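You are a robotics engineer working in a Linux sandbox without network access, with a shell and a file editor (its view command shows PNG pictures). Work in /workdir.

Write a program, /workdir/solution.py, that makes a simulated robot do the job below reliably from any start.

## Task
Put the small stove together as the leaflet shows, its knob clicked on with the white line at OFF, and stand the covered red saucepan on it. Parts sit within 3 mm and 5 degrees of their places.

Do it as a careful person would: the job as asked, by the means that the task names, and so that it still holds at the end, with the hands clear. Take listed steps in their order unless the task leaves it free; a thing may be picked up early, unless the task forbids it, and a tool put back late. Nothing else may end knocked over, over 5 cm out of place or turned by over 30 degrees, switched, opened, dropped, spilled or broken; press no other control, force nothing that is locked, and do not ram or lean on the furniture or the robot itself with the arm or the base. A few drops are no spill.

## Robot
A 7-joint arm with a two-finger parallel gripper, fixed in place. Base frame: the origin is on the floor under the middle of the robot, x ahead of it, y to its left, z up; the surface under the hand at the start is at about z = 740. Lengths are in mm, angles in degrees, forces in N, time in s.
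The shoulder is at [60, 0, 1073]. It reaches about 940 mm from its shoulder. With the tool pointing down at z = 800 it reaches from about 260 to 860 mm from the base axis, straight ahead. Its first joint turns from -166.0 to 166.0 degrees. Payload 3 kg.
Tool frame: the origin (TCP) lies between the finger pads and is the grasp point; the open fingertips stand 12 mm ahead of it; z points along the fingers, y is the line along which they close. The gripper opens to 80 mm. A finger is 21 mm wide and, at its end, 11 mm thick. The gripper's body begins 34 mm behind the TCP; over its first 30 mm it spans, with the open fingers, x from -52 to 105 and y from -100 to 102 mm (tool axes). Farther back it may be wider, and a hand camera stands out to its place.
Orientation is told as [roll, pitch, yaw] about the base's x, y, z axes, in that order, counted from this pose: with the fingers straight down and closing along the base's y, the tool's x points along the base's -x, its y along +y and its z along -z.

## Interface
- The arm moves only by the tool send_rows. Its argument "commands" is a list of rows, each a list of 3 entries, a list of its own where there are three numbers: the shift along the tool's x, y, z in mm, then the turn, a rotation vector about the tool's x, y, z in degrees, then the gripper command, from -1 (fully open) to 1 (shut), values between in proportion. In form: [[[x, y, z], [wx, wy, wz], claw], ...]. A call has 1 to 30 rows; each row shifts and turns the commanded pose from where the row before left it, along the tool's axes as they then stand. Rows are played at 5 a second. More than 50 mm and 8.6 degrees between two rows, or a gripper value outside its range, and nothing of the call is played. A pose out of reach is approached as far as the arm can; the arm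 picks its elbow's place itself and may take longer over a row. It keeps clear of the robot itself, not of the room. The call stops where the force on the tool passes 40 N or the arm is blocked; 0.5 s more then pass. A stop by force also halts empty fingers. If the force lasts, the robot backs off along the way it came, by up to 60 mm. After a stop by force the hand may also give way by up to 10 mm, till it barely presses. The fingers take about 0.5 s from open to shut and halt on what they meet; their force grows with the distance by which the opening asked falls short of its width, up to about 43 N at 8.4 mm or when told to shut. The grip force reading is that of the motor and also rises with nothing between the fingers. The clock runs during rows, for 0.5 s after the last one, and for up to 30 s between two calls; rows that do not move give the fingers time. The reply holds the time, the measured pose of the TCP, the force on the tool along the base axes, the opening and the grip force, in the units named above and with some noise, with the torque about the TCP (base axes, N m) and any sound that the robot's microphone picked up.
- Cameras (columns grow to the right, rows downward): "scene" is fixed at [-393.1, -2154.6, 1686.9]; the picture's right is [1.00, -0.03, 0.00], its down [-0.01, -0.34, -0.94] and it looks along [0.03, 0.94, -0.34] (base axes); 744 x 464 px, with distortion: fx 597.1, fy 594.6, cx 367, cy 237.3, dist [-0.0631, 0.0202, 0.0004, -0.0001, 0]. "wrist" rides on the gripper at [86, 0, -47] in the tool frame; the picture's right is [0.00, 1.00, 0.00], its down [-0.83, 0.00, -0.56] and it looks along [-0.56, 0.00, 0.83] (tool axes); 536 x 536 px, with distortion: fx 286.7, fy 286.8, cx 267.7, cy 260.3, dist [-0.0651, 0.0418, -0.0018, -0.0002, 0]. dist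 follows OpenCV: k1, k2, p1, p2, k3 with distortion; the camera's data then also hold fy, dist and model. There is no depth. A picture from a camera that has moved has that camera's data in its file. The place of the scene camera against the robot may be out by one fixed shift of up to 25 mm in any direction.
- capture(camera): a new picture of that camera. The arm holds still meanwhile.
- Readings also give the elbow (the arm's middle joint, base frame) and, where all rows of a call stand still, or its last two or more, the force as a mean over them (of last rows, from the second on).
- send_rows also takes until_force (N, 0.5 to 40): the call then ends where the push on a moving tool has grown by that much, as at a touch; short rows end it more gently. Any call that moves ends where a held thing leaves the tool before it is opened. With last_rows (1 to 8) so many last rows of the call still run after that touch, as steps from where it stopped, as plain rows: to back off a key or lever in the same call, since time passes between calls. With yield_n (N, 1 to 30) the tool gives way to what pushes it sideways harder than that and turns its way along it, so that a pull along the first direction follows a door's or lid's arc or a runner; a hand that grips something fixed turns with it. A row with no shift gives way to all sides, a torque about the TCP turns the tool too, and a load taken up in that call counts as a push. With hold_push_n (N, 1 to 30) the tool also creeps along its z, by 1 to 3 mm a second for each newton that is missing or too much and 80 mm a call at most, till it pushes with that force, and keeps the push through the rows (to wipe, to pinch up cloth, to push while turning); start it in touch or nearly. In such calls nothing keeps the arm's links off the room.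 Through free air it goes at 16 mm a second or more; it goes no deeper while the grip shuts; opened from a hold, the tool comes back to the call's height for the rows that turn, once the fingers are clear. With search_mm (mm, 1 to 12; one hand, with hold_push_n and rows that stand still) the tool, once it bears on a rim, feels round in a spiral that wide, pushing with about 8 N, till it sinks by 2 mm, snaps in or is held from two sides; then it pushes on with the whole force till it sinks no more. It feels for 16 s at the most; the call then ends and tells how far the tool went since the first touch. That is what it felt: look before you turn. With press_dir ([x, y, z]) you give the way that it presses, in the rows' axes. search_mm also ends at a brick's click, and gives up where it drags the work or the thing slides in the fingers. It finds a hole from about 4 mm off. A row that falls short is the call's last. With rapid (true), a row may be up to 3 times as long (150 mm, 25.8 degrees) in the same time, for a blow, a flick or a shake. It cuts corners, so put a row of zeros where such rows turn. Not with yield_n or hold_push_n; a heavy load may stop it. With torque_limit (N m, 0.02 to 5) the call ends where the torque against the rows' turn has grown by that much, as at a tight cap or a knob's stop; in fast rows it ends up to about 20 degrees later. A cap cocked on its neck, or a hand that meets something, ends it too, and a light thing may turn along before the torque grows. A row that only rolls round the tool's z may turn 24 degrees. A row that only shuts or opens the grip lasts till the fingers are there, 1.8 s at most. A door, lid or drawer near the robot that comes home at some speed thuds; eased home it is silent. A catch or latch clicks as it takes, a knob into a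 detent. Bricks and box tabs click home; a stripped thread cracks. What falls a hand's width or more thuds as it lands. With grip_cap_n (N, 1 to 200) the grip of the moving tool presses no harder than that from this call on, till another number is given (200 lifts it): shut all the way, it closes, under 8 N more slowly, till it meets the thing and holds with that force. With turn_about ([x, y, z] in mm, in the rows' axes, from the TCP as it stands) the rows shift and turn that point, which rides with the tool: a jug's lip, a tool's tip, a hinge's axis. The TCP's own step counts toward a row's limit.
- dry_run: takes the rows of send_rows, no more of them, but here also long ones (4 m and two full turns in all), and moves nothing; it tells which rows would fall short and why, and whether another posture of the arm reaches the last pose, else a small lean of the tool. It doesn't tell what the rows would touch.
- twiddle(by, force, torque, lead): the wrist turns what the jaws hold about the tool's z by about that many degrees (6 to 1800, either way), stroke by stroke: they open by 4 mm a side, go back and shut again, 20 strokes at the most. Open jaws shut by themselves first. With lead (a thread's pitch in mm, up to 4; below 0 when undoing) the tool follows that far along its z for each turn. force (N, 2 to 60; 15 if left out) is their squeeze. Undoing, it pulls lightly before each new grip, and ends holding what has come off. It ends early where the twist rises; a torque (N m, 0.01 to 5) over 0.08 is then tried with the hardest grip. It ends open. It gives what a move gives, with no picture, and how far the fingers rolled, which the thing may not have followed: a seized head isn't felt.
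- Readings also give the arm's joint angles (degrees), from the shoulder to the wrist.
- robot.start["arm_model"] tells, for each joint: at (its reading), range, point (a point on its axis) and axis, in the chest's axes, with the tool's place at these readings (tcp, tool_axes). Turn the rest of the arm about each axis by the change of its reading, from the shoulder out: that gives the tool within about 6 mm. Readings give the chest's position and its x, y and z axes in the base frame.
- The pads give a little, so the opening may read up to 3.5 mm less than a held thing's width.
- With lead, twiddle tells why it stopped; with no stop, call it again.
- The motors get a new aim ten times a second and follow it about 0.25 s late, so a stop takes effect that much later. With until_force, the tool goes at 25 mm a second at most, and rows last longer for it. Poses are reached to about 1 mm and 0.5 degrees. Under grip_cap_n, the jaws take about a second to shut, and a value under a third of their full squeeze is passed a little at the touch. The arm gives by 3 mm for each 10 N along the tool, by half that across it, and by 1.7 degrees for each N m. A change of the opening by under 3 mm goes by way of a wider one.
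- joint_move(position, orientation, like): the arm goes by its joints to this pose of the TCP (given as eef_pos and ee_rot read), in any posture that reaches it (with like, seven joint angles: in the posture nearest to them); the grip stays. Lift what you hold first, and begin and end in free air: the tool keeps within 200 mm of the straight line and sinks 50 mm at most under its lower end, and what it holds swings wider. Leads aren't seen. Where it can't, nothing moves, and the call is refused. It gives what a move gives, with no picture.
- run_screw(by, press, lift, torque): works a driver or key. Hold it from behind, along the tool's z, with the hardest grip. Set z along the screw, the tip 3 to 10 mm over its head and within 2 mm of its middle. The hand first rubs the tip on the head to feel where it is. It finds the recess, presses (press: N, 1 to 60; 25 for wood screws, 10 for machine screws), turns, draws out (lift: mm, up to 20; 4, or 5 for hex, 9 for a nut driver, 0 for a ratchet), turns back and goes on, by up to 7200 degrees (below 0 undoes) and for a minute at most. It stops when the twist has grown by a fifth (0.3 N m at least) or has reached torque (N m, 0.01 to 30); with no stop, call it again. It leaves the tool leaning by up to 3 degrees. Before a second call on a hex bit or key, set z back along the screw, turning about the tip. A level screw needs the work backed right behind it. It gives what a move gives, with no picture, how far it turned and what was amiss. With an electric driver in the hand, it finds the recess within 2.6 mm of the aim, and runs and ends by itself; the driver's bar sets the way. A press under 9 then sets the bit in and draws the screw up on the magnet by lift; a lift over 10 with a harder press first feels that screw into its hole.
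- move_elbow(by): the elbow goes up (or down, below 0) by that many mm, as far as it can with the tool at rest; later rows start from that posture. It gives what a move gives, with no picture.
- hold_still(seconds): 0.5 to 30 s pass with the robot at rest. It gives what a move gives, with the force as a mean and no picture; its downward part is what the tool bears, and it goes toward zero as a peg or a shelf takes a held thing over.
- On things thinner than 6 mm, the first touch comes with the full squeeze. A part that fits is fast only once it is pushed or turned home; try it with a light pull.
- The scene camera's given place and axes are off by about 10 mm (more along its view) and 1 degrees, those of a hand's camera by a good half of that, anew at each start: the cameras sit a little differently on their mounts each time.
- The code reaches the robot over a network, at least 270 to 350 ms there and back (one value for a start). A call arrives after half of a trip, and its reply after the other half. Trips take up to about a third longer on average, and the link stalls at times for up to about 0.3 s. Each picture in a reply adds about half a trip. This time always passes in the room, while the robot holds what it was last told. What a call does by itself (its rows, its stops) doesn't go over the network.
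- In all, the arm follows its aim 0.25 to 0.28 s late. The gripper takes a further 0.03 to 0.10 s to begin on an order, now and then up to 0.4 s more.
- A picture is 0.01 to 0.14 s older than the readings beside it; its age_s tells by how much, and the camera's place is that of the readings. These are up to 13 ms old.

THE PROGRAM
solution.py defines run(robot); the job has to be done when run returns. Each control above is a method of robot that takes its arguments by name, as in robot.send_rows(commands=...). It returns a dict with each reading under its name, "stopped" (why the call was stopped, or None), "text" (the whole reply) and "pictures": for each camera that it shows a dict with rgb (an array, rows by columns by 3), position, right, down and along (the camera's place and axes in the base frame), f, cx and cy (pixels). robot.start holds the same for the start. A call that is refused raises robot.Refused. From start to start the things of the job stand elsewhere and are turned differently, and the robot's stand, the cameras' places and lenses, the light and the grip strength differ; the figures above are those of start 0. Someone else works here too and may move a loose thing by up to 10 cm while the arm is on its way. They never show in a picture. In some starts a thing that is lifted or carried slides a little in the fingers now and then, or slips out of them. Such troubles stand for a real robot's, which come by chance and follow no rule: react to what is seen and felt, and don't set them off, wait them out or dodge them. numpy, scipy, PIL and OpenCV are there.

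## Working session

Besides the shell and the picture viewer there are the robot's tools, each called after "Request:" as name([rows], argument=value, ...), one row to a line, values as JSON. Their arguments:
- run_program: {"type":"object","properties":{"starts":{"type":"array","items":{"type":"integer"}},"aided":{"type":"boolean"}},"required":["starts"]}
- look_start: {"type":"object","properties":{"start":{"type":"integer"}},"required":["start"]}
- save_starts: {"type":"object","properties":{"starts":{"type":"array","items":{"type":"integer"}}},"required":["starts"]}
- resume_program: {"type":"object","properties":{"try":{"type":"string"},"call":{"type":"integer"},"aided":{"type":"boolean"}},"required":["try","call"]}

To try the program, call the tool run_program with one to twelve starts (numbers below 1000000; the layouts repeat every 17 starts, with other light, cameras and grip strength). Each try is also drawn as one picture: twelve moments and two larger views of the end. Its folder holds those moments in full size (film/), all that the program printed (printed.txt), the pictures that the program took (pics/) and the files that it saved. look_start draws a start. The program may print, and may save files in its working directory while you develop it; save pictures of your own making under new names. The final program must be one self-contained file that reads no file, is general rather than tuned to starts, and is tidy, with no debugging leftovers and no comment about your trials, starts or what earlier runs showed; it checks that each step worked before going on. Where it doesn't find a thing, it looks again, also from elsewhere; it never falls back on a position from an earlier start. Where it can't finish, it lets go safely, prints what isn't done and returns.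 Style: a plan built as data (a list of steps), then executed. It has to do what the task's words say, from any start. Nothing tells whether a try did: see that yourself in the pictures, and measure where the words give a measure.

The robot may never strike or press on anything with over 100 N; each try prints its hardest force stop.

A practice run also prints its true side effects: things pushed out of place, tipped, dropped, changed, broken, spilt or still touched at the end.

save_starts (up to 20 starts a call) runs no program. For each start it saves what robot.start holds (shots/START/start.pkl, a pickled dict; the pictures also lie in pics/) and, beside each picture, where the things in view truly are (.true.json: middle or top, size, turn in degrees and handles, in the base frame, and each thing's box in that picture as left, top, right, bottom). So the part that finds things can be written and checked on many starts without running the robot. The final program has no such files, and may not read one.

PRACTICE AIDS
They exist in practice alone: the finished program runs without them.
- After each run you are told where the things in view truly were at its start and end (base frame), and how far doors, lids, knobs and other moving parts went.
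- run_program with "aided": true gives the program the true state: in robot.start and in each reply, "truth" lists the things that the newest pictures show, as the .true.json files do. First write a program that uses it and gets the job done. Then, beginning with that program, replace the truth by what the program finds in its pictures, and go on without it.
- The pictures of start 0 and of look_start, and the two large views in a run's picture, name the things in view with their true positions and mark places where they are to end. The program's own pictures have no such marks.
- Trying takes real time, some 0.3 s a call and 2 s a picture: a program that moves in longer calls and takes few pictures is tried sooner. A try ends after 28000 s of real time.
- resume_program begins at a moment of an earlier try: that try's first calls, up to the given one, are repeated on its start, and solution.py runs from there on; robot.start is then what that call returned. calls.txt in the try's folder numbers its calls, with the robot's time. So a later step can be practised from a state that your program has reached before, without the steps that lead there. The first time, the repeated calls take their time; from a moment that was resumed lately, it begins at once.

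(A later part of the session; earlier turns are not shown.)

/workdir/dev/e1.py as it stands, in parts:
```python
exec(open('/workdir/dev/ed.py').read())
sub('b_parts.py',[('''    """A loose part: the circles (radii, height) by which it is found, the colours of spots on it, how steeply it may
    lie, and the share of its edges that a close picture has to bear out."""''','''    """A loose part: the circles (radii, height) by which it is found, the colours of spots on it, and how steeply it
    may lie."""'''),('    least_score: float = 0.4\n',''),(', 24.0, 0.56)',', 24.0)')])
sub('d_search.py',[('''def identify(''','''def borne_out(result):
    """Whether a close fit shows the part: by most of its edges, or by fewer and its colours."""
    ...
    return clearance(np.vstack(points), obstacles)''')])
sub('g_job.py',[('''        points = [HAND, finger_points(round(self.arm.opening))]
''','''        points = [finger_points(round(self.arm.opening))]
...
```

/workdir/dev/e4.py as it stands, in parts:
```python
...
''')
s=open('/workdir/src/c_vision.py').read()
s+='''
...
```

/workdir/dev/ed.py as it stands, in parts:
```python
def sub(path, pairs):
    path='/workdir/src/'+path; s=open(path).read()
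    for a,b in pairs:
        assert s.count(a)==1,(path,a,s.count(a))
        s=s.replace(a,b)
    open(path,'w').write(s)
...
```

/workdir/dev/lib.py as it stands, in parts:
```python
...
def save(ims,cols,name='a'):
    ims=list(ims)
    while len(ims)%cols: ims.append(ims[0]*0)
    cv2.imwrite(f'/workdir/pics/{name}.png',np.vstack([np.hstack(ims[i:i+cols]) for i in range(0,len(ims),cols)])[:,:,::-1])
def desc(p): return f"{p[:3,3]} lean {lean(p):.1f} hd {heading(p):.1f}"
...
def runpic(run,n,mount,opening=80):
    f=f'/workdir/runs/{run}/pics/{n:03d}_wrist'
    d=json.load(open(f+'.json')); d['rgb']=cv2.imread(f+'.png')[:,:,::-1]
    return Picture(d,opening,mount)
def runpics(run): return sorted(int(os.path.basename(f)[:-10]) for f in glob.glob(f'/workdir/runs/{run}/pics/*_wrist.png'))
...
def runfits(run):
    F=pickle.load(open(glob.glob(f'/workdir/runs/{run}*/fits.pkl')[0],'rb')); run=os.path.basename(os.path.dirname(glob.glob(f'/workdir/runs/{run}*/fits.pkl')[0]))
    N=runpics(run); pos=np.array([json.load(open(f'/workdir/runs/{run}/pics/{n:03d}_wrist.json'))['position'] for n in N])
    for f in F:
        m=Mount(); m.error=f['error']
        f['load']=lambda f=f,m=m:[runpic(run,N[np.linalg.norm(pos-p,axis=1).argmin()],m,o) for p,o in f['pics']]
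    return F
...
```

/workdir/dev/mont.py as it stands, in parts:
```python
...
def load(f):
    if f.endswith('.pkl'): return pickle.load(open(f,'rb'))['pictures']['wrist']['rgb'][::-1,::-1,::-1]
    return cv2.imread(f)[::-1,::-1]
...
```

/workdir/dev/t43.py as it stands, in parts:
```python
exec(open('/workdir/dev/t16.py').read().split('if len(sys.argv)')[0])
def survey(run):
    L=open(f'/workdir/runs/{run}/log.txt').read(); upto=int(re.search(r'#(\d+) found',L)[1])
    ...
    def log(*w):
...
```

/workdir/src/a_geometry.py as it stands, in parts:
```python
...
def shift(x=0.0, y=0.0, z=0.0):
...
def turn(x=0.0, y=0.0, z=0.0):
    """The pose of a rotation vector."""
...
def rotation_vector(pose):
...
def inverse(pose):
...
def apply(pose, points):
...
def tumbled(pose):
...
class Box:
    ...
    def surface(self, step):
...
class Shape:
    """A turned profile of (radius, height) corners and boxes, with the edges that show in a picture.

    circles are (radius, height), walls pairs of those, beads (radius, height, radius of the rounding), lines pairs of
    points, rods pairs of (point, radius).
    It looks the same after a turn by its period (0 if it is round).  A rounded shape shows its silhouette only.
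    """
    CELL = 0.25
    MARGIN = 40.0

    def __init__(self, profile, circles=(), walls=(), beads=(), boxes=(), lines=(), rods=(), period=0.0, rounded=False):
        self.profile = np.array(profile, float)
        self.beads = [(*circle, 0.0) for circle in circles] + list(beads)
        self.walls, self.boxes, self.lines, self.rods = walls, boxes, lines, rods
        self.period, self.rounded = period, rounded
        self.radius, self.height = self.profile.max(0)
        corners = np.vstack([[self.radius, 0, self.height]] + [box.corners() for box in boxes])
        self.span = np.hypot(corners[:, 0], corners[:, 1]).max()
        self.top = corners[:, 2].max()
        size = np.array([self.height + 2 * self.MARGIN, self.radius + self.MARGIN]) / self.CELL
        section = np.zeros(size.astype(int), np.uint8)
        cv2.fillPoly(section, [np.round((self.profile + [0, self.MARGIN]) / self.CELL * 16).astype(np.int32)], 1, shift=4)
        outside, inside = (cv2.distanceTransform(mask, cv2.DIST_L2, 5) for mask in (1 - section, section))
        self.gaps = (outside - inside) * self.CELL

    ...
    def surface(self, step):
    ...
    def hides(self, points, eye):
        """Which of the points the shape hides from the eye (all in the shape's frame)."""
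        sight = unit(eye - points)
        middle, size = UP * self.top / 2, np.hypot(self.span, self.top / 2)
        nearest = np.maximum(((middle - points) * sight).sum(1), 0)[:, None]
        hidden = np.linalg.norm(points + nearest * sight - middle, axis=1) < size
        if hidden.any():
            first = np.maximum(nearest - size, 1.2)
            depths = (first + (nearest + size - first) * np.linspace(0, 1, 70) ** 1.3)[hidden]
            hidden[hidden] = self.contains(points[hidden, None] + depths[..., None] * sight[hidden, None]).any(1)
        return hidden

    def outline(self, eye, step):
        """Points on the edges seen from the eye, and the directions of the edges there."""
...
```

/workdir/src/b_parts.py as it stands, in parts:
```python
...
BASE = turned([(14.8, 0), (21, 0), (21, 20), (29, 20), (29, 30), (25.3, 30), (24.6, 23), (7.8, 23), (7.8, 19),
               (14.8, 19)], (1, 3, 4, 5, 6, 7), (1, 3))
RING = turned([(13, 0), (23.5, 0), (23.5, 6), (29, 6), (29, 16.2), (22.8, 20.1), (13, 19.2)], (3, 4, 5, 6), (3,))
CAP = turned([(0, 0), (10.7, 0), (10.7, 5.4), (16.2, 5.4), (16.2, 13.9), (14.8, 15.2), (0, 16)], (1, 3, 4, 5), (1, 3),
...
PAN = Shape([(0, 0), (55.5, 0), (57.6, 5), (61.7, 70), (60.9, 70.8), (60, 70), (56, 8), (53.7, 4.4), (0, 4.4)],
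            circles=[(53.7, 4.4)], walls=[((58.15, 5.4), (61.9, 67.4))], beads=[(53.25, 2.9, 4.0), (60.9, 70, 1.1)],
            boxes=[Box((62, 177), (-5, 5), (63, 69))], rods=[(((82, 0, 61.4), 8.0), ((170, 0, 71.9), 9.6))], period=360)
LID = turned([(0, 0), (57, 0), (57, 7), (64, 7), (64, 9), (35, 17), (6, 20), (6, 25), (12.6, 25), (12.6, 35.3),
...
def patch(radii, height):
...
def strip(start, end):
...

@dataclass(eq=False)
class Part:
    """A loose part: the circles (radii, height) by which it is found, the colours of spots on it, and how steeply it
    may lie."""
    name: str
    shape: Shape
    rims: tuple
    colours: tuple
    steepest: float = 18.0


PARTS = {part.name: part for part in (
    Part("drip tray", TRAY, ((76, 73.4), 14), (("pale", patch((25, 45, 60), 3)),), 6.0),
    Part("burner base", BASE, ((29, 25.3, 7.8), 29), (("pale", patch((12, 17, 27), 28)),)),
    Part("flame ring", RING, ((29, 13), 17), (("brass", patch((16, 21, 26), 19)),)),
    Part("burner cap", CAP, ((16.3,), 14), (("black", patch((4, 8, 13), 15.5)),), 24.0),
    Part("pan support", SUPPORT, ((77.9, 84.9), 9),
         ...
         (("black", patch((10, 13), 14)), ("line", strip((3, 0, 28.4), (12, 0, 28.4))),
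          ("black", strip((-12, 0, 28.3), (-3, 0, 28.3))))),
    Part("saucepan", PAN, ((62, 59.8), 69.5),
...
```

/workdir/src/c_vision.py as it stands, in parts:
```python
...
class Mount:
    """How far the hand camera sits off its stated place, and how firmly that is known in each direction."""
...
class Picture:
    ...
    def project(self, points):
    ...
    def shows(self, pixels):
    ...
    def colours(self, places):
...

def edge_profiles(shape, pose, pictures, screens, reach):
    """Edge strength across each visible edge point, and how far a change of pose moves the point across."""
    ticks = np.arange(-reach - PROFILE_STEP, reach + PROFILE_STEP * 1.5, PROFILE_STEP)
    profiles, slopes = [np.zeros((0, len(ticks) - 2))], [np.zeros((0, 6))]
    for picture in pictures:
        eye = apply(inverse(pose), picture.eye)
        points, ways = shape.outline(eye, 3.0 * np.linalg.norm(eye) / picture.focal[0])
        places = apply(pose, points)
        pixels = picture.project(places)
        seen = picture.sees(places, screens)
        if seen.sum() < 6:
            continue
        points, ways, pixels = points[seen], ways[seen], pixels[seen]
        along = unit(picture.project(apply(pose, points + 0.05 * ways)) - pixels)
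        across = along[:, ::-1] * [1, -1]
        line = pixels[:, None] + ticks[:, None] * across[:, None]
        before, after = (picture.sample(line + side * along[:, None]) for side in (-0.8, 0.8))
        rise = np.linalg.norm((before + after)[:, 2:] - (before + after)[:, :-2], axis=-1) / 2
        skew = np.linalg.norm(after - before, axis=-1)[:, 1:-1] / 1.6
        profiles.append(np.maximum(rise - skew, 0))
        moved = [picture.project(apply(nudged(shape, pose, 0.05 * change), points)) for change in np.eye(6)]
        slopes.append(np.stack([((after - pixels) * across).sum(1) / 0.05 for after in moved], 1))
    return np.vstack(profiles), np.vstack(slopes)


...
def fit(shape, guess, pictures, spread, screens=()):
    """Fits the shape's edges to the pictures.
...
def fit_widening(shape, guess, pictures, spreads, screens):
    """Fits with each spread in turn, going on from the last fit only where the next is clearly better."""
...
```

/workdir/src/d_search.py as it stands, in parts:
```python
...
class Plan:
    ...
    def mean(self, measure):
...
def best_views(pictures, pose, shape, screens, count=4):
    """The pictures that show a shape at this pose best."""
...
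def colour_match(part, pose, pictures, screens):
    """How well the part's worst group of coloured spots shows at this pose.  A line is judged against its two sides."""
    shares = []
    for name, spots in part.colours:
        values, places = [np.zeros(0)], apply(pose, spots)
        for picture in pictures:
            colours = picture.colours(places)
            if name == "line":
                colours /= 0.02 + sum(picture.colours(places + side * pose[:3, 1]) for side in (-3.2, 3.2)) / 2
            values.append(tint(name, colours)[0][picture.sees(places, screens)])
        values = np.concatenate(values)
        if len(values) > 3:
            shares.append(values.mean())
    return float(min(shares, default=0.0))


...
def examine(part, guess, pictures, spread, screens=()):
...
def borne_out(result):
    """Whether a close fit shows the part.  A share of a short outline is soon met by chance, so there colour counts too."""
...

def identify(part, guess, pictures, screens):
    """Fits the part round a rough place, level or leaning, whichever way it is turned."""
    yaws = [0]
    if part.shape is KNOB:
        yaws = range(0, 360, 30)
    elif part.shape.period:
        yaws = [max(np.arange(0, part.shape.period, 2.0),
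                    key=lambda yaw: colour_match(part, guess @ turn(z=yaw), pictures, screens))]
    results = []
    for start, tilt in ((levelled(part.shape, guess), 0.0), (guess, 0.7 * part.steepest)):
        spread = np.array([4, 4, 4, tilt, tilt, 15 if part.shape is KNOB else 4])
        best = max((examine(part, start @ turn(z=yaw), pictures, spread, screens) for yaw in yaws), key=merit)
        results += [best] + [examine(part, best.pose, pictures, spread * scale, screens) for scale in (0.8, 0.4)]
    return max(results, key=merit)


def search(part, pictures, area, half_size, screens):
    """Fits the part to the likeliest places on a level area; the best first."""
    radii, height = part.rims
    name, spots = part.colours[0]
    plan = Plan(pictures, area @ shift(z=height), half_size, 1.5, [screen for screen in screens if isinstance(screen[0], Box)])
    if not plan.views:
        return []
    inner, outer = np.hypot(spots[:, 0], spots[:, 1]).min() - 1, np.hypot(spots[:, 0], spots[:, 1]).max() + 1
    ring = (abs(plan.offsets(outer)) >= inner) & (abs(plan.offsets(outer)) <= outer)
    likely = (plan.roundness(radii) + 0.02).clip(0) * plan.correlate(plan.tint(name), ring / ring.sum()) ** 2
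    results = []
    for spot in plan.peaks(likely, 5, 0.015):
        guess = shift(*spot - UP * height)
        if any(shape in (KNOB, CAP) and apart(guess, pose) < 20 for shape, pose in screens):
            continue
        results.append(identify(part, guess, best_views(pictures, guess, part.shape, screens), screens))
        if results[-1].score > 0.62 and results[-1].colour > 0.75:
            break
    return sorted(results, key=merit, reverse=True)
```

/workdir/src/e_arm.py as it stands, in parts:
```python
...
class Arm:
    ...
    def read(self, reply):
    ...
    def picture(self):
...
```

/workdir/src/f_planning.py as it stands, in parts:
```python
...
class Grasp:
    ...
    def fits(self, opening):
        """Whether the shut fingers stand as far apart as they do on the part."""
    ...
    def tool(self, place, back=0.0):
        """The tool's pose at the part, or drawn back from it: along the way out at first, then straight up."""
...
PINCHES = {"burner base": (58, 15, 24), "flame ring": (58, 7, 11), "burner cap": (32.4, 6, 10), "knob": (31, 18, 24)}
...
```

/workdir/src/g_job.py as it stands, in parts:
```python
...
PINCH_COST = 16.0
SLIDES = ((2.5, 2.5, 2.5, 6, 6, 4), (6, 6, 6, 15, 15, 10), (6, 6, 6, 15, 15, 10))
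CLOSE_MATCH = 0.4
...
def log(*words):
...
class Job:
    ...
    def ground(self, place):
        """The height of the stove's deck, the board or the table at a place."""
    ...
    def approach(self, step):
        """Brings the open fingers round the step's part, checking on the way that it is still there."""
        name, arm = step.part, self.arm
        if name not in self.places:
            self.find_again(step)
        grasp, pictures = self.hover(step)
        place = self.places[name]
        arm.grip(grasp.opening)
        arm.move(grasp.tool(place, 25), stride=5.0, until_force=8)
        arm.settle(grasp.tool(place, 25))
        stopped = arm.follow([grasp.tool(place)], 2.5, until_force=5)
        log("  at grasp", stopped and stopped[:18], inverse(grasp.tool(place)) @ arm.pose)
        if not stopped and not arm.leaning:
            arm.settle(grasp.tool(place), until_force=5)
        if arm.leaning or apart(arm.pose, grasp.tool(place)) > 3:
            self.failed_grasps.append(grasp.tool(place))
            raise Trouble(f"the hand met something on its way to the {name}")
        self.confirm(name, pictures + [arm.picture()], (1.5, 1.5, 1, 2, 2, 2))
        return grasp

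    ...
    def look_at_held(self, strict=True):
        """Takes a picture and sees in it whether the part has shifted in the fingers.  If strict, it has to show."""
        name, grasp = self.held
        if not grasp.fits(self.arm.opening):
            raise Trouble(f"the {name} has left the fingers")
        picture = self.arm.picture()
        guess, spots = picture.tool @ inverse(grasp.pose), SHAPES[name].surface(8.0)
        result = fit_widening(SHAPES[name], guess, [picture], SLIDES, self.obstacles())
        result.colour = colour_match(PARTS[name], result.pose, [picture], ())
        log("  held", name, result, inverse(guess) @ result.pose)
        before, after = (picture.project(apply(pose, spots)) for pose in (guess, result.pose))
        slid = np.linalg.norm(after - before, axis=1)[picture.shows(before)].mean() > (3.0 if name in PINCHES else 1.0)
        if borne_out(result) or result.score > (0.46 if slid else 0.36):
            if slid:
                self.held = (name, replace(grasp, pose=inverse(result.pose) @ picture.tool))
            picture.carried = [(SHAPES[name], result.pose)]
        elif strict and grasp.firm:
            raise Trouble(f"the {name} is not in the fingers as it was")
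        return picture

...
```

```bash
cd /workdir; for r in runs/029_* runs/030_*; do echo == $r; awk '/STEP saucepan/{p=1} /STEP lid/{p=0} p' $r/log.txt | grep -E "grasp sauce|held|down|seated|gripped" | sed 's/c[01]\.[0-9]* //' | cut -c1-120 | awk 'NR<=3 || /down|seated/'; done
```

```text
== runs/029_start13
#343 grasp saucepan 1.11 (510.9 -192.5 803.7|-2.8 2.4 -80.2) 4.8 True
#354   gripped 4.6 [-0.7 0.2 1.0] (0.2 -0.3 0.0|0.2 0.0 -0.0)
#357   held saucepan [s0.51 n174] (0.5 1.4 -0.9|0.5 -0.1 -0.0)
#369   down stopped in row 11: [-0.6 0.1 -2.8] (0.0 0.1 -0.1|-0.0 -0.2 0.1)
#376   seated (-0.2 -0.3 -0.3|-0.1 0.1 0.2)
== runs/029_start19
#305 grasp saucepan 1.2 (425.2 225.5 804.0|-3.3 1.0 -35.1) 4.8 True
#314   gripped 4.6 [-0.3 0.2 0.5] (-0.0 -0.0 -0.2|0.2 0.0 0.1)
#317   held saucepan [s0.58 n221] (0.4 0.5 -0.4|0.4 -0.0 0.0)
#328   down stopped in row 11: [-0.5 0.1 -2.7] (-0.8 0.6 -0.1|-0.1 0.2 -0.1)
#335   seated (-0.9 -0.0 -0.4|-0.0 -0.0 0.1)
== runs/029_start25
#346 grasp saucepan 1.24 (492.2 303.0 803.7|-3.0 1.1 -35.0) 4.8 True
#356   gripped 4.4 [-1.4 0.1 1.2] (0.0 -0.2 -0.3|0.0 0.0 0.1)
#359   held saucepan [s0.49 n163] (0.4 0.8 0.6|0.1 -0.8 -0.0)
#370   down stopped in row 10: [0.2 -0.7 -1.9] (0.6 -0.7 2.1|-0.6 -0.6 0.3)
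#377   seated (0.3 -0.8 -0.3|-0.3 -0.0 0.3)
== runs/029_start27
#380 grasp saucepan 1.18 (532.4 260.8 804.2|-3.0 1.0 -35.1) 4.8 True
#389   gripped 4.6 [-1.4 -0.6 1.2] (0.3 0.2 -0.4|-0.0 0.0 0.1)
#392   held saucepan [s0.62 n251] (0.4 1.0 -1.2|0.5 0.1 -0.0)
#404   down stopped in row 11: [0.2 0.7 -1.7] (0.6 0.1 -0.0|0.0 0.1 -0.0)
#411   seated (1.9 -0.5 -0.1|-0.2 -0.1 -0.5)
== runs/030_start18
#302 grasp saucepan 1.15 (609.6 -191.0 803.9|-2.8 2.4 -80.1) 4.8 True
#313   gripped 4.9 [0.0 -1.5 -0.5] (-0.2 -0.0 -0.1|0.3 -0.0 -0.2)
#316   held saucepan [s0.51 n195] (0.4 0.4 -0.6|0.4 -0.2 0.0)
#327   down stopped in row 9:  [-0.3 0.0 -3.1] (0.4 0.1 1.5|-0.2 0.0 -0.1)
#334   seated (0.5 0.1 -0.1|0.0 -0.1 -0.7)
== runs/030_start24
#265 grasp saucepan 1.13 (588.9 -246.1 804.7|-2.8 2.5 -83.8) 4.8 True
#274   gripped 4.6 [0.1 -1.9 -0.2] (-0.3 -0.2 0.4|0.3 -0.0 -0.1)
#277   held saucepan [s0.57 n203] (-0.1 1.1 0.1|0.7 -0.1 0.0)
#288   down stopped in row 12: [0.2 -1.0 -3.2] (0.5 0.4 -0.2|-0.1 -0.1 -0.2)
#295   seated (1.0 0.1 -0.3|-0.1 -0.1 -0.9)
== runs/030_start26
#287 grasp saucepan 0.58 (364.9 -270.2 803.1|-3.3 1.0 -28.1) 4.8 True
#298   gripped 4.5 [0.1 -0.9 0.9] (-0.2 -0.1 -0.2|0.2 -0.0 -0.1)
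#301   held saucepan [s0.52 n103] (-0.6 -0.1 2.3|0.4 -1.4 -0.0)
#315   down stopped in row 22: [-0.2 0.4 -1.8] (0.7 -2.0 3.8|-0.1 -0.6 -0.0)
#356   down stopped in row 8:  [0.0 -0.1 -1.5] (0.4 -1.2 3.3|0.0 -0.2 -0.1)
#363   seated (0.5 -2.0 -0.6|-0.1 -0.1 -0.3)
== runs/030_start32
#272 grasp saucepan 1.1 (591.5 196.0 803.4|-3.2 1.1 -35.3) 4.8 True
#281   gripped 4.6 [0.3 1.0 0.8] (-0.1 0.0 -0.2|0.2 -0.0 -0.0)
#284   held saucepan [s0.48 n165] (0.3 0.4 0.4|0.3 -0.5 -0.0)
#295   down stopped in row 11: [-1.2 0.2 -2.8] (0.9 0.7 -0.4|0.0 -0.2 -0.2)
#302   seated (0.9 -0.0 -0.3|-0.2 0.1 -0.1)
```

```bash
cd /workdir; cat dev/lib.py; cat dev/x5.py; cat dev/ed.py; cat dev/t12.py dev/t16.py | head -60
```

```text
import glob,pickle,sys,time
for f in sorted(glob.glob('/workdir/src/[a-y]_*.py')): exec(compile(open(f).read(),f,'exec'))
np.set_printoptions(precision=2,suppress=True,linewidth=200)
def overlay(pic,items,c,w,px=300):
    """crop round world point c, w mm wide, with model edges"""
    u=pic.project(np.array(c,float)); d=np.linalg.norm(pic.eye-c); half=w/2/d*287; s=px/(2*half)
    M=np.array([[-s,0,px/2+s*u[0]],[0,-s,px/2+s*u[1]]])
    im=cv2.warpAffine((255*(pic.rgb/255.)**.7).astype(np.uint8),M,(px,px),flags=cv2.INTER_CUBIC)
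    for shape,pose in items:
        pts,_=shape.outline(apply(inverse(pose),pic.eye),w/60)
        q=pic.project(apply(pose,pts)); ok=pic.shows(q)
        for (x,y),o in zip(q@M[:,:2].T+M[:,2],ok): cv2.circle(im,(int(x*16),int(y*16)),14,(0,255,0) if o else (255,0,255),-1,cv2.LINE_AA,4)
    return im
def save(ims,cols,name='a'):
    ims=list(ims)
    while len(ims)%cols: ims.append(ims[0]*0)
    cv2.imwrite(f'/workdir/pics/{name}.png',np.vstack([np.hstack(ims[i:i+cols]) for i in range(0,len(ims),cols)])[:,:,::-1])
def desc(p): return f"{p[:3,3]} lean {lean(p):.1f} hd {heading(p):.1f}"
import json,os
def runpic(run,n,mount,opening=80):
    f=f'/workdir/runs/{run}/pics/{n:03d}_wrist'
    d=json.load(open(f+'.json')); d['rgb']=cv2.imread(f+'.png')[:,:,::-1]
    return Picture(d,opening,mount)
def runpics(run): return sorted(int(os.path.basename(f)[:-10]) for f in glob.glob(f'/workdir/runs/{run}/pics/*_wrist.png'))
def runmount(f):
    m=Mount(); m.error=pickle.load(open(f,'rb'))['error']; return m
def runfits(run):
    F=pickle.load(open(glob.glob(f'/workdir/runs/{run}*/fits.pkl')[0],'rb')); run=os.path.basename(os.path.dirname(glob.glob(f'/workdir/runs/{run}*/fits.pkl')[0]))
    N=runpics(run); pos=np.array([json.load(open(f'/workdir/runs/{run}/pics/{n:03d}_wrist.json'))['position'] for n in N])
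    for f in F:
        m=Mount(); m.error=f['error']
        f['load']=lambda f=f,m=m:[runpic(run,N[np.linalg.norm(pos-p,axis=1).argmin()],m,o) for p,o in f['pics']]
    return F
def polish(shape,pose,P,spread):
    change=np.zeros(6); spread=np.array(spread,float)*[1,1,1,1,1,bool(shape.period)]
    for blur in (1.2,.8,.8):
        profiles,slopes=edge_profiles(shape,nudged(shape,pose,change),P,(),4.0); rows=np.arange(len(profiles)); ticks=np.arange(profiles.shape[1])*PROFILE_STEP-4
        merit=ridges(profiles,0.1)*np.exp(-0.5*(ticks/blur)**2); index=merit[:,1:-1].argmax(1)+1
        left,top,right=(profiles[rows,index+k] for k in (-1,0,1)); offset=ticks[index]+PROFILE_STEP*((right-left)/(2*(2*top-left-right)+1e-9)).clip(-.5,.5); weight=merit[rows,index]
        st=4/(spread+1e-4)**2; change+=np.linalg.solve((slopes.T*weight)@slopes+np.diag(st),(slopes.T*weight)@offset-st*change)
    return Fit(nudged(shape,pose,change),weight.mean(),len(weight))
def tune(mk,x,DATA,steps=(.3,.15)):
    def ev(x): S=mk(x); return [polish(S,g,P,sp) for P,g,sp in DATA]
    x=np.array(x,float); best=np.mean([r.score for r in ev(x)]); print(x,best)
    for st in steps:
        for i in range(len(x)):
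            for d in (st,-st):
                for k in range(6):
                    y=x.copy(); y[i]+=d; sc=np.mean([r.score for r in ev(y)])
                    if sc>best+.001: best,x=sc,y
                    else: break
        print(x,best)
    return x,ev(x)
def run(robot):
    arm = Arm(Counting(robot)); arm.picture()
    stove = shift(*STOVE_XY, 746) @ turn(z=STOVE_YAW)
    corner = stove @ shift(-155, 120, 75)
    arm.move(shift(z=120) @ arm.pose); arm.grip(0)
    global log
    log = lambda *w: None
    for yaw in (90, -90):
        arm.move(corner @ shift(-60, 30, 150) @ turn(z=yaw) @ DOWN)
        for X in (18, 28, 36, 42, 48):
            row = []
            for Y in (25, 68, 78, 92):
                at = lambda z: corner @ shift(-Y, X, -z) @ turn(z=yaw) @ DOWN
                arm.move(at(22), stride=12.0); arm.settle(at(22))
                st = arm.follow([at(58)], 1.5, until_force=3)
                p = apply(inverse(arm.pose), corner[:3, 3])
                row.append(f"({p[0]:.0f},{p[1]:.0f}) " + (f"{-p[2]:3.0f}" if st else "  -"))
                arm.move(at(22), stride=8.0)
                if not st: break
            print(*row)
        arm.move(corner @ shift(-60, 30, 150) @ turn(z=yaw) @ DOWN)
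STOVE_XY, STOVE_YAW = (517.4, 67.2), 0.8
def sub(path, pairs):
    path='/workdir/src/'+path; s=open(path).read()
    for a,b in pairs:
        assert s.count(a)==1,(path,a,s.count(a))
        s=s.replace(a,b)
    open(path,'w').write(s)
def between(path,a,b,new):
    path='/workdir/src/'+path; s=open(path).read(); i=s.index(a); j=s.index(b,i) if b else len(s)
    open(path,'w').write(s[:i]+new+s[j:])
exec(open('/workdir/dev/lib.py').read())
class FakeArm:
    opening=80
    def can_follow(s,*g): return True
def log(*w): pass
def mkjob(s,upto):
    stove,places,leaf=pickle.load(open(f'/workdir/dev/lay{s}.pkl','rb'))
    j=Job.__new__(Job); j.arm=FakeArm(); j.fixtures=[]; j.places=places; j.held=None; j.failed_grasps=[]; j.set_stove(stove); j.fixtures+= [(Box(*zip(a,b)),p) for a,b,p in leaf]
    for st in PLAN[:upto]: j.places[st.part]=j.true_seat(st)
    return j
if __name__=='__main__' and len(sys.argv)>1 and sys.argv[1]=='go':
  for s,name,ups in ((5,'knob',(4,5)),(6,'knob',(4,5)),(0,'knob',(4,5)),(13,'knob',(4,5)),(1,'knob',(4,5)),(15,'flame ring',(2,))):
    for up in ups:
        j=mkjob(s,up); place=j.places[name]; others=j.obstacles(name); R=[]
        for g in GRASPS[name]:
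            tool=g.tool(place)
            if twist(tool)>155: continue
            R.append((min(clearance(apply(tool,HAND),others),(712-stretch(tool))),clearance(apply(tool,finger_points(round(g.opening))),others),stretch(tool),g.width,lean(g.pose@DOWN),heading(inverse(j.stove)@tool@DOWN),g))
        R=[r for r in R if r[1]>.8]
        R.sort(key=lambda r:-r[0])
        print(s,up,name)
        for r in R[:3]: print('    ',np.array(r[:6]),[round(clearance(apply(r[6].tool(place),HAND),[o]),0) for o in others[:4]])
exec(open('/workdir/dev/t12.py').read())
import re
def logjob(run,upto=10**9):
    L=open(glob.glob(f'/workdir/runs/{run}*/log.txt')[0]).read().split('\n')
    P=lambda l:(lambda v:shift(*v[:3])@turn(*v[3:]))([float(x) for x in re.findall(r'\(([^()]*\|[^()]*)\)',l)[-1].replace('|',' ').split()])
    stove=P([l for l in L if ' stove (' in l][0])
    j=Job.__new__(Job); j.arm=FakeArm(); j.fixtures=[]; j.places={}; j.held=None; j.failed_grasps=[]; j.set_stove(stove); j.fixtures+=[(Box((0,150),(-260,260),(-60,300)),stove@shift(230)@turn(y=29))]
    for l in L:
        m=re.match(r'#(\d+) found (.*) \[',l)
        if m and int(m[1])<=upto: j.places[m[2]]=stove@P(l)
    return j
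if len(sys.argv)==1:
  j=logjob('021_start8'); name='drip tray'; place=j.places[name]; others=j.obstacles(name); names=['body','inlet','board','leaf']+[n for n in j.places if n!=name]
  for g in GRASPS[name][::3]:
    tool=g.tool(place); c=[clearance(apply(tool,HAND),[o]) for o in others]
    if min(c)>-25 and stretch(tool)<730: print(round(bearing(apply(inverse(j.stove),tool[:3,3])-apply(inverse(j.stove),place[:3,3]))),round(tool[2,0],1),'st',round(stretch(tool)),'tw',round(twist(tool)),round(min(c)),names[np.argmin(c)],round(way_room(g,place,others)))
```

```bash
cd /workdir; grep -nE "capture" runs/030_start26/calls.txt | awk -F'[: ]+' '$2>=296 && $2<=356' | head -20; ls runs/030_start26/pics | tail -90 | grep png | tr '\n' ' '; sed -n 298,303p runs/030_start26/calls.txt | cut -c1-150
```

```text
297:297 554.0 s capture
301:301 561.5 s capture
305:305 570.4 s capture
309:309 573.2 s capture
313:313 582.5 s capture
320:320 596.6 s capture
322:322 599.1 s capture
326:326 604.5 s capture
328:328 608.6 s capture
334:334 618.9 s capture
338:338 626.2 s capture
342:342 633.0 s capture
345:345 636.2 s capture
349:349 640.0 s capture
352:352 643.4 s capture
354:354 648.4 s capture
277_wrist.png 281_wrist.png 283_wrist.png 290_wrist.png 294_wrist.png 298_wrist.png 301_wrist.png 304_wrist.png 310_wrist.png 312_wrist.png 316_wrist.png 320_wrist.png 323_wrist.png 327_wrist.png 329_wrist.png 336_wrist.png 340_wrist.png 344_wrist.png 348_wrist.png 353_wrist.png 360_wrist.png 362_wrist.png 366_wrist.png 368_wrist.png 375_wrist.png 379_wrist.png 383_wrist.png 386_wrist.png 390_wrist.png 393_wrist.png 396_wrist.png 403_wrist.png 405_wrist.png 409_wrist.png 411_wrist.png 418_wrist.png 422_wrist.png 426_wrist.png 429_wrist.png 431_wrist.png 438_wrist.png 441_wrist.png 445_wrist.png 448_wrist.png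 451_wrist.png 298 556.7 s send_rows
299 558.5 s send_rows
300 561.2 s send_rows
301 561.5 s capture
302 562.5 s dry_run
303 562.9 s dry_run
```

```bash
cd /workdir; cat >> dev/lib.py <<'E'
def callpic(run,call,opening=80):
    caps=[int(l.split()[0]) for l in open(f'/workdir/runs/{run}/calls.txt') if l.strip().endswith('capture')]
    N=runpics(run); N=N[len(N)-len(caps):]
    F=pickle.load(open(f'/workdir/runs/{run}/fits.pkl','rb')); m=Mount(); m.error=F[-1]['error']
    return runpic(run,N[caps.index(call)],m,opening)
E
cat > dev/t50.py <<'E'
exec(open('/workdir/dev/lib.py').read())
run='030_start26'
F=runfits(run); ims=[]
for c0,c in ((297,301),(334,338)):
    f=[f for f in F if f['call']==c0][-1]; p0=callpic(run,c0,20); p=callpic(run,c,4.6)
    guess=p.tool@inverse(p0.tool)@f['pose']
    print(desc(inverse(f['pose'])@p0.tool))
    r0=fit(PAN,guess,[p],(.2,.2,.2,.2,.2,.2)); r=fit_widening(PAN,guess,[p],((2.5,2.5,2.5,6,6,4),),())
    print(r0.score,r0.points,r.score,desc(inverse(guess)@r.pose))
    for pose in (guess,r.pose):
        im=(255*(p.rgb/255.)**.7).astype(np.uint8).copy()
        pts,_=PAN.outline(apply(inverse(pose),p.eye),3); q=p.project(apply(pose,pts))
        for (x,y),o in zip(q,p.shows(q)): cv2.circle(im,(int(x*16),int(y*16)),20,(0,255,0) if o else (255,0,255),-1,cv2.LINE_AA,4)
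        ims.append(im)
save(ims,2)
E
python3 dev/t50.py
```

```text
[-45.68  37.65  57.95] lean 176.6 hd -130.0
0.41287823815088953 114 0.49683889395531944 [-0.32  0.5   0.67] lean 0.8 hd -0.0
[-55.8   19.87  57.52] lean 176.5 hd -110.1
0.31830184696276237 115 0.5012245296507174 [-0.73 -0.03  2.74] lean 1.6 hd -0.0
```

View /workdir/pics/a.png

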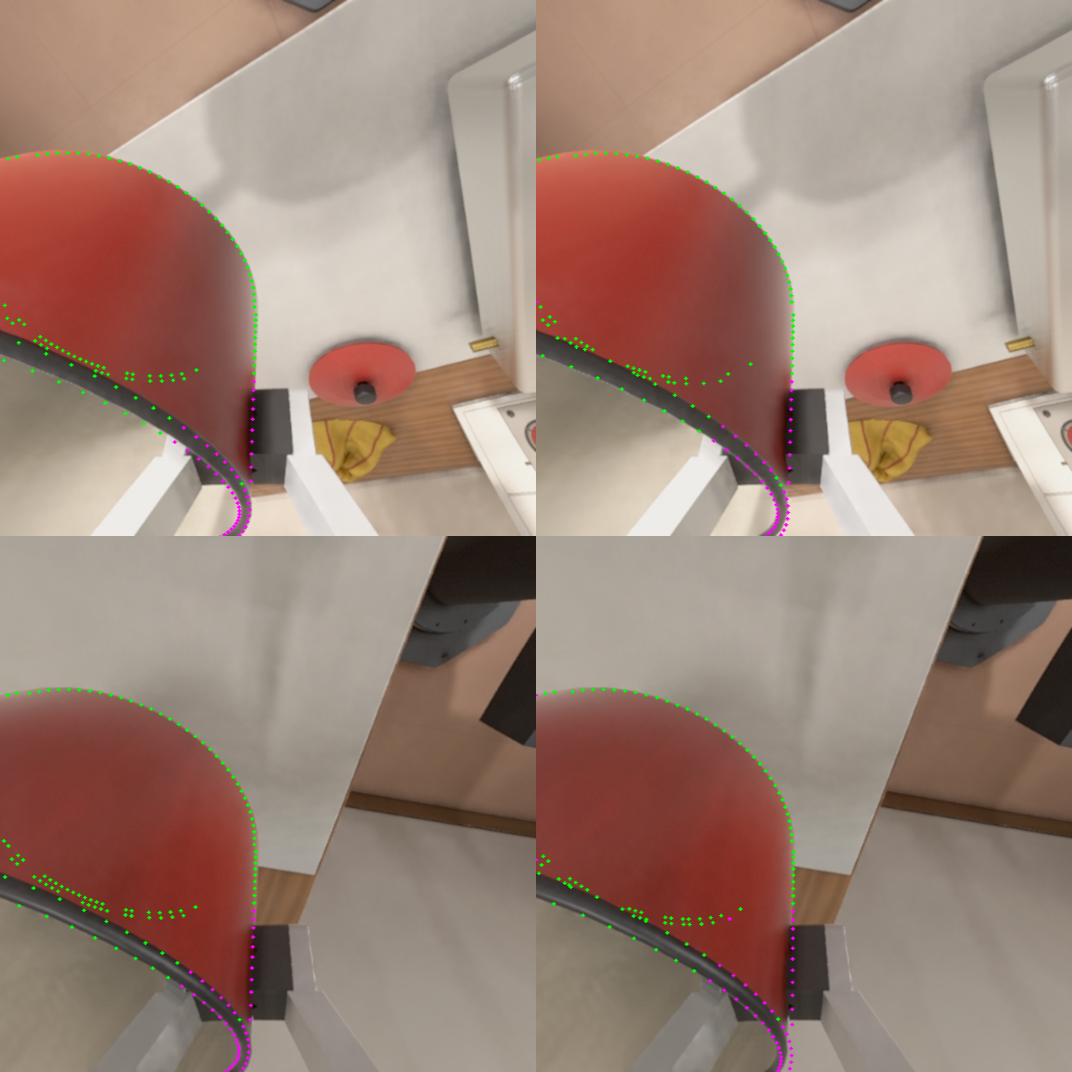

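```bash
cd /workdir; python3 - <<'E'
exec(open('dev/ed.py').read())
sub('a_geometry.py',[
("""    It looks the same after a turn by its period (0 if it is round).  A rounded shape shows its silhouette only.
""","""    It looks the same after a turn by its period (0 if it is round).  A rounded shape shows its silhouette only.
    Lines of sight through a thin one are checked more finely.
"""),
("""lines=(), rods=(), period=0.0, rounded=False):""","""lines=(), rods=(), period=0.0, rounded=False,
                 thin=False):"""),
("""        self.period, self.rounded = period, rounded
""","""        self.period, self.rounded = period, rounded
        self.stages = np.linspace(0, 1, 400 if thin else 70) ** 1.3
"""),
("np.linspace(0, 1, 70) ** 1.3)[hidden]","self.stages)[hidden]"),
])
sub('b_parts.py',[("((170, 0, 71.9), 9.6))], period=360)","((170, 0, 71.9), 9.6))], period=360,\n            thin=True)")])
E
cat > dev/t51.py <<'E'
exec(open('/workdir/dev/lib.py').read())
import re
for run in sorted(os.path.basename(r) for r in glob.glob('/workdir/runs/029_*')+glob.glob('/workdir/runs/030_*')):
    F=runfits(run); L=open(f'/workdir/runs/{run}/log.txt').read().split('\n'); print(run)
    for i,l in enumerate(L):
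        m=re.match(r'#(\d+) +held saucepan',l)
        if not m: continue
        c=int(m[1]); fs=[f for f in F if f['call']<c and f['name']=='saucepan'][-1]
        p0=callpic(run,fs['call'],20); p=callpic(run,c,4.6)
        guess=p.tool@inverse(p0.tool)@fs['pose']; t=time.time()
        r0=fit(PAN,guess,[p],(.2,.2,.2,.2,.2,.2)); r=fit(PAN,guess,[p],(2.5,2.5,2.5,6,6,4)); r2=fit(PAN,guess,[p],(1.5,1.5,1.5,1,1,1.5))
        d=lambda r:(lambda e:f"{r.score:.2f} {np.r_[e[:3,3],rotation_vector(e)].round(1)}")(inverse(guess)@r.pose)
        print('  ',c,r0.points,f"{r0.score:.2f} |",d(r),'|',d(r2),f"{time.time()-t:.1f}s")
E
python3 dev/t51.py
```

```text
029_start13
   357 164 0.37 | 0.55 [ 0.5  1.4 -1.   0.6 -0.1 -0. ] | 0.54 [ 0.5  1.3 -0.9  0.5 -0.1 -0. ] 0.9s
   362 158 0.05 | 0.54 [-2.8  0.8 -7.   0.4  2.8  0. ] | 0.28 [-3.3  0.8 -2.9  0.1  0.8 -0. ] 0.8s
   365 157 0.04 | 0.56 [-3.9  1.  -5.7  0.8  4.  -0. ] | 0.31 [-3.1  0.5 -2.9 -0.6  1.1 -0. ] 0.9s
   367 157 0.05 | 0.52 [-4.4  1.1 -4.7  0.7  5.1 -0. ] | 0.28 [-3.4  0.8 -2.2 -0.1  0.4 -0. ] 0.8s
029_start19
   317 212 0.56 | 0.60 [ 0.4  0.5 -0.4  0.4 -0.   0. ] | 0.60 [ 0.4  0.5 -0.4  0.4 -0.   0. ] 0.9s
   322 214 0.53 | 0.56 [ 0.3  0.5 -0.4  0.4  0.   0. ] | 0.56 [ 0.2  0.5 -0.4  0.4  0.1  0. ] 0.9s
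   325 214 0.54 | 0.59 [ 0.3  0.4 -0.4  0.3  0.1  0. ] | 0.59 [ 0.3  0.4 -0.4  0.3  0.1  0. ] 0.9s
   327 214 0.53 | 0.55 [ 0.2  0.4 -0.4  0.3  0.1  0. ] | 0.55 [ 0.2  0.4 -0.4  0.3  0.1  0. ] 0.9s
029_start25
   359 124 0.50 | 0.62 [ 0.4  0.8  0.5  0.1 -0.7 -0. ] | 0.62 [ 0.4  0.8  0.4  0.1 -0.7 -0. ] 0.9s
   364 118 0.55 | 0.63 [ 0.4  0.8  0.4  0.2 -0.7 -0. ] | 0.63 [ 0.4  0.8  0.2  0.2 -0.6 -0. ] 1.0s
   367 118 0.53 | 0.63 [ 0.2  0.8 -0.   0.3 -0.4  0. ] | 0.63 [ 0.2  0.8 -0.4  0.3 -0.2  0. ] 1.1s
   369 120 0.46 | 0.55 [ 0.5  0.4  0.4 -0.  -0.7 -0. ] | 0.54 [ 0.5  0.3  0.3 -0.1 -0.6 -0. ] 1.1s
029_start27
   392 243 0.44 | 0.64 [ 0.4  1.  -1.2  0.5  0.1 -0. ] | 0.64 [ 0.4  1.  -1.2  0.4  0.1 -0. ] 1.0s
   397 238 0.11 | 0.64 [-2.   0.6 -5.   0.4  2.1  0.8] | 0.50 [-1.9  0.5 -3.3  0.   1.4 -0.3] 0.9s
   400 237 0.08 | 0.53 [-4.1  1.3 -1.4  1.4  5.7 -0.1] | 0.48 [-1.9  0.5 -3.3 -0.   1.4  0.5] 0.9s
   402 237 0.11 | 0.63 [-2.1  0.7 -4.9  0.4  2.1  0.9] | 0.49 [-1.8  0.4 -3.4 -0.   1.4  0.6] 0.9s
030_start18
   316 183 0.49 | 0.54 [-1.3  0.4  0.1  0.7  3.1 -0. ] | 0.54 [ 0.3  0.4 -0.6  0.4 -0.2  0. ] 0.9s
   321 184 0.49 | 0.54 [-0.8 -0.1  0.  -0.1  2.1 -0. ] | 0.52 [ 0.5  0.4 -0.6  0.4 -0.2  0. ] 0.9s
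   324 184 0.52 | 0.59 [-0.8  0.  -0.3 -0.1  1.7  0. ] | 0.53 [-0.5  0.4 -1.   0.4  0.4  0. ] 0.9s
   326 183 0.48 | 0.50 [-1.  -0.2  0.2  0.   2.1 -0. ] | 0.51 [-0.7  0.5 -0.9  0.5  0.4  0. ] 0.8s
030_start24
   277 186 0.51 | 0.62 [-0.1  1.1  0.1  0.7 -0.1  0. ] | 0.62 [-0.1  1.1  0.1  0.7 -0.1  0. ] 0.8s
   282 186 0.48 | 0.61 [-0.7  1.   0.4  0.6  0.  -0. ] | 0.60 [-0.6  1.   0.4  0.6 -0.  -0. ] 0.8s
   285 187 0.53 | 0.65 [-0.9  1.   0.4  0.6  0.1 -0. ] | 0.65 [-0.8  0.9  0.4  0.6  0.1 -0. ] 0.9s
   287 185 0.49 | 0.61 [-0.8  0.9  0.4  0.6  0.1 -0. ] | 0.61 [-0.8  0.9  0.4  0.6  0.1 -0. ] 0.9s
030_start26
   301 78 0.59 | 0.68 [-0.5  0.1  1.4  0.5 -0.9 -0. ] | 0.67 [-0.3  0.6  0.1  0.5 -0.3 -0. ] 0.8s
   305 78 0.46 | 0.62 [-1.   0.1  0.3  0.5 -0.1 -0. ] | 0.62 [-1.   0.   0.1  0.4 -0.  -0. ] 0.7s
   309 78 0.48 | 0.63 [-1.   0.1  0.2  0.5 -0.1 -0. ] | 0.63 [-1.   0.1  0.1  0.4 -0.  -0. ] 0.7s
   313 78 0.53 | 0.56 [-0.1  0.2  0.4  0.3 -0.5  0. ] | 0.56 [-0.1  0.2  0.   0.3 -0.3 -0. ] 0.8s
   338 76 0.49 | 0.66 [-0.7  0.   2.4  0.9 -1.1 -0. ] | 0.66 [-0.6  1.   0.6  0.6 -0.2 -0. ] 0.6s
   342 76 0.38 | 0.57 [-0.6  1.3  0.8  0.9 -0.2 -0. ] | 0.55 [-0.9  0.1  1.1  0.5 -0.3 -0. ] 0.6s
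   345 76 0.50 | 0.63 [-0.8 -0.   1.5  0.7 -0.6 -0. ] | 0.63 [-0.8  0.   0.9  0.5 -0.2 -0. ] 0.6s
   349 76 0.40 | 0.57 [-0.8  1.   1.4  0.9 -0.5 -0. ] | 0.57 [-0.7  1.   0.7  0.6 -0.2 -0. ] 0.6s
   352 76 0.49 | 0.67 [-0.9 -0.   1.3  0.6 -0.4 -0. ] | 0.63 [-0.8  0.   0.7  0.4 -0.2 -0. ] 0.7s
   354 76 0.40 | 0.58 [-0.4  0.7  1.1  0.7 -0.5 -0. ] | 0.54 [-0.7 -0.1  0.6  0.3 -0.1 -0. ] 0.7s
030_start32
   284 139 0.52 | 0.54 [ 0.3  0.4  0.6  0.3 -0.6 -0. ] | 0.54 [ 0.2  0.5 -0.4  0.4  0.  -0. ] 0.7s
   289 138 0.53 | 0.59 [ 0.1  0.5 -0.4  0.4  0.  -0. ] | 0.58 [ 0.1  0.5 -0.4  0.4  0.   0. ] 0.7s
   292 138 0.60 | 0.65 [ 0.1  0.5 -0.4  0.4  0.  -0. ] | 0.66 [ 0.1  0.5 -0.4  0.4  0.  -0. ] 0.6s
   294 139 0.42 | 0.52 [ 0.8  0.9 -0.7  0.6 -0.1 -0. ] | 0.52 [ 0.8  0.8 -0.6  0.6 -0.1  0. ] 0.6s
```

```bash
cd /workdir; python3 - <<'E'
exec(open('dev/ed.py').read())
sub('g_job.py',[
("SLIDES = ((2.5, 2.5, 2.5, 6, 6, 4), (6,","SLIDES = ((1.5, 1.5, 1.5, 1, 1, 1.5), (2.5, 2.5, 2.5, 6, 6, 4), (6,"),
("""[picture.shows(before)].mean() > (3.0 if name in PINCHES else 1.0)
        if borne_out(result) or result.score > (0.46 if slid else 0.36):
            if slid:
""","""[picture.shows(before)].mean()
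        if borne_out(result) or result.score > (0.46 if slid > 3 else 0.36):
            if slid > (3.0 if name in PINCHES else 1.0):
"""),
])
import glob,re
n=0
for f in sorted(glob.glob('runs/*/log.txt')):
    L=open(f).read().split('\n'); n+=1
    for i,l in enumerate(L):
        if 'TROUBLE' in l and ('left the' in l):
            st=[x for x in L[:i] if 'STEP' in x or ' grasp ' in x and 'at grasp' not in x][-1]
            nx=[x for x in L[i:] if 'found' in x][:1]
            g=[x for x in L[:i] if 'gripped' in x][-1].split()[0]
            print(f.split('/')[1],g,l.split()[0],' '.join(st.split()[2:4]),'|',nx[0][nx[0].index('found')+6:][:100] if nx else '')
print(n)
E
```

```text
018_start10 #217 #219 pan support | pan support [s0.63 c0.92 n1915] (73.4 345.5 0.0|-0.1 -0.2 0.4)
018_start10 #407 #413 knob 0.86 | knob [s0.68 c0.94 n132] (-97.5 134.0 -0.2|-0.6 1.9 134.0)
021_start7 #278 #284 knob 1.42 | knob [s0.74 c0.98 n101] (-22.9 140.7 -1.3|0.4 -0.2 -48.0)
022_start15 #77 #79 drip tray | drip tray [s0.78 c1.00 n1103] (-136.1 266.4 0.5|0.3 0.0 -44.8)
022_start8 #198 #204 burner cap | burner cap [s0.93 c1.00 n92] (-143.4 269.7 -0.3|-1.9 -2.1 -45.1)
023_start0 #233 #238 knob 19.54 | knob [s0.34 c0.88 n37] (213.8 -664.6 74.0|-14.9 -9.5 -121.0)
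023_start1 #285 #291 knob 0.53 | knob [s0.77 c0.94 n219] (-138.2 195.9 -0.8|-1.1 0.0 58.7)
023_start1 #423 #425 pan support | pan support [s0.74 c0.97 n1897] (1.9 1.2 74.3|-0.2 -0.1 44.9)
023_start9 #77 #79 drip tray | drip tray [s0.70 c1.00 n1078] (-128.8 254.2 0.7|0.3 -0.1 0.5)
026_start6 #244 #249 knob 15.2 | knob [s0.65 c0.88 n222] (-121.3 298.9 -0.3|3.7 0.5 51.6)
028_start0 #90 #92 drip tray | drip tray [s0.77 c1.00 n1091] (-36.6 214.8 -0.5|0.1 0.6 -0.8)
029_start13 #387 #389 lid 0.36 | lid [s0.80 c0.98 n414] (59.3 -222.0 -0.8|0.1 -0.2 -0.0)
029_start27 #108 #109 burner base | burner base [s0.80 c1.00 n442] (6.6 -446.1 -6.5|-0.3 -0.0 -45.1)
029_start27 #308 #314 knob 0.28 | knob [s0.74 c0.97 n280] (-73.6 -79.8 75.0|-0.0 -0.0 0.6)
030_start18 #138 #140 flame ring | flame ring [s0.71 c1.00 n380] (120.7 -377.5 -0.0|0.1 0.4 -0.1)
34
```

```bash
cd /workdir; cp -r src dev/src_030; python3 - <<'E'
exec(open('dev/ed.py').read())
sub('b_parts.py',[
("(14.8, 19)], (1, 3, 4, 5, 6, 7), (1, 3))","(14.8, 19)], range(8), (1, 3))"),
("(13, 19.2)], (3, 4, 5, 6), (3,))","(13, 19.2)], range(1, 7), (1, 3))"),
('''@dataclass(eq=False)
class Part:
    """A loose part: the circles (radii, height) by which it is found, the colours of spots on it, and how steeply it
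    may lie."""
''','''def lying(*leans):
    """The ways in which a part lies upside down, or on its side at these leans."""
    return [turn(x=180)] + [turn(z=yaw) @ turn(x=angle) for angle in leans for yaw in range(0, 360, 30)]


@dataclass(eq=False)
class Part:
    """A loose part: the circles (radii, height) by which it is found, the colours of spots on it, how steeply it
    may stand, and the ways in which it may come to lie after a fall."""
'''),
("    steepest: float = 18.0\n","    steepest: float = 18.0\n    rests: list = ()\n"),
('patch((12, 17, 27), 28)),)),','patch((12, 17, 27), 28)),), rests=lying(68)),'),
('patch((16, 21, 26), 19)),)),','patch((16, 21, 26), 19)),), rests=lying(90)),'),
('15.5)),), 24.0),','15.5)),), 24.0, lying(90)),'),
('(-3, 0, 28.3))))),','(-3, 0, 28.3)))), rests=lying(90, 128)),'),
])
sub('c_vision.py',[
('''def edge_profiles(''','''def resting(shape, pose, height):
    """The pose raised or lowered until the shape lies on the ground at this height."""
    return shift(z=height - apply(pose, shape.surface(3.0))[:, 2].min()) @ pose


def edge_profiles('''),
])
sub('d_search.py',[
('''    shares = []
    for name, spots in part.colours:
''','''    name, spots = part.colours[0]
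    shares = []
    for name, spots in [(name, spots * [1, 1, 0.6])] if tumbled(pose) else part.colours:
'''),
('''def identify(part,''','''def beyond_doubt(result):
    return result.score > 0.62 and result.colour > 0.75


def identify(part,'''),
('''def search(part, pictures, area, half_size, screens):
''','''def identify_fallen(part, spot, pictures, screens):
    """Fits a part that has fallen over at a spot on the ground."""
    guesses = [resting(part.shape, shift(*spot) @ rest @ shift(z=-part.shape.top / 2), spot[2]) for rest in part.rests]
    results = [examine(part, guess, pictures, (5, 5, 5, 10, 10, 10), screens) for guess in guesses]
    for best in sorted(results, key=merit)[-3:]:
        results += [examine(part, best.pose @ turn(z=yaw), pictures, (2, 2, 2, 8, 8, 15), screens)
                    for yaw in (range(0, 180, 30) if part.shape.period else [0])]
    return results


def search(part, pictures, area, half_size, screens, fallen):
'''),
('''        results.append(identify(part, guess, best_views(pictures, guess, part.shape, screens), screens))
        if results[-1].score > 0.62 and results[-1].colour > 0.75:
            break
''','''        views = best_views(pictures, guess, part.shape, screens)
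        results.append(identify(part, guess, views, screens))
        if beyond_doubt(results[-1]):
            break
        if fallen:
            results += identify_fallen(part, guess[:3, 3], views, screens)
'''),
])
E
grep -n "search(" src/*.py dev/t43.py
```

```text
src/d_search.py:183:def search(part, pictures, area, half_size, screens, fallen):
src/g_job.py:173:                   for result in search(PARTS[name], pictures, area @ shift(z=level), half_size, self.obstacles())]
dev/t43.py:3:    L=open(f'/workdir/runs/{run}/log.txt').read(); upto=int(re.search(r'#(\d+) found',L)[1])
```

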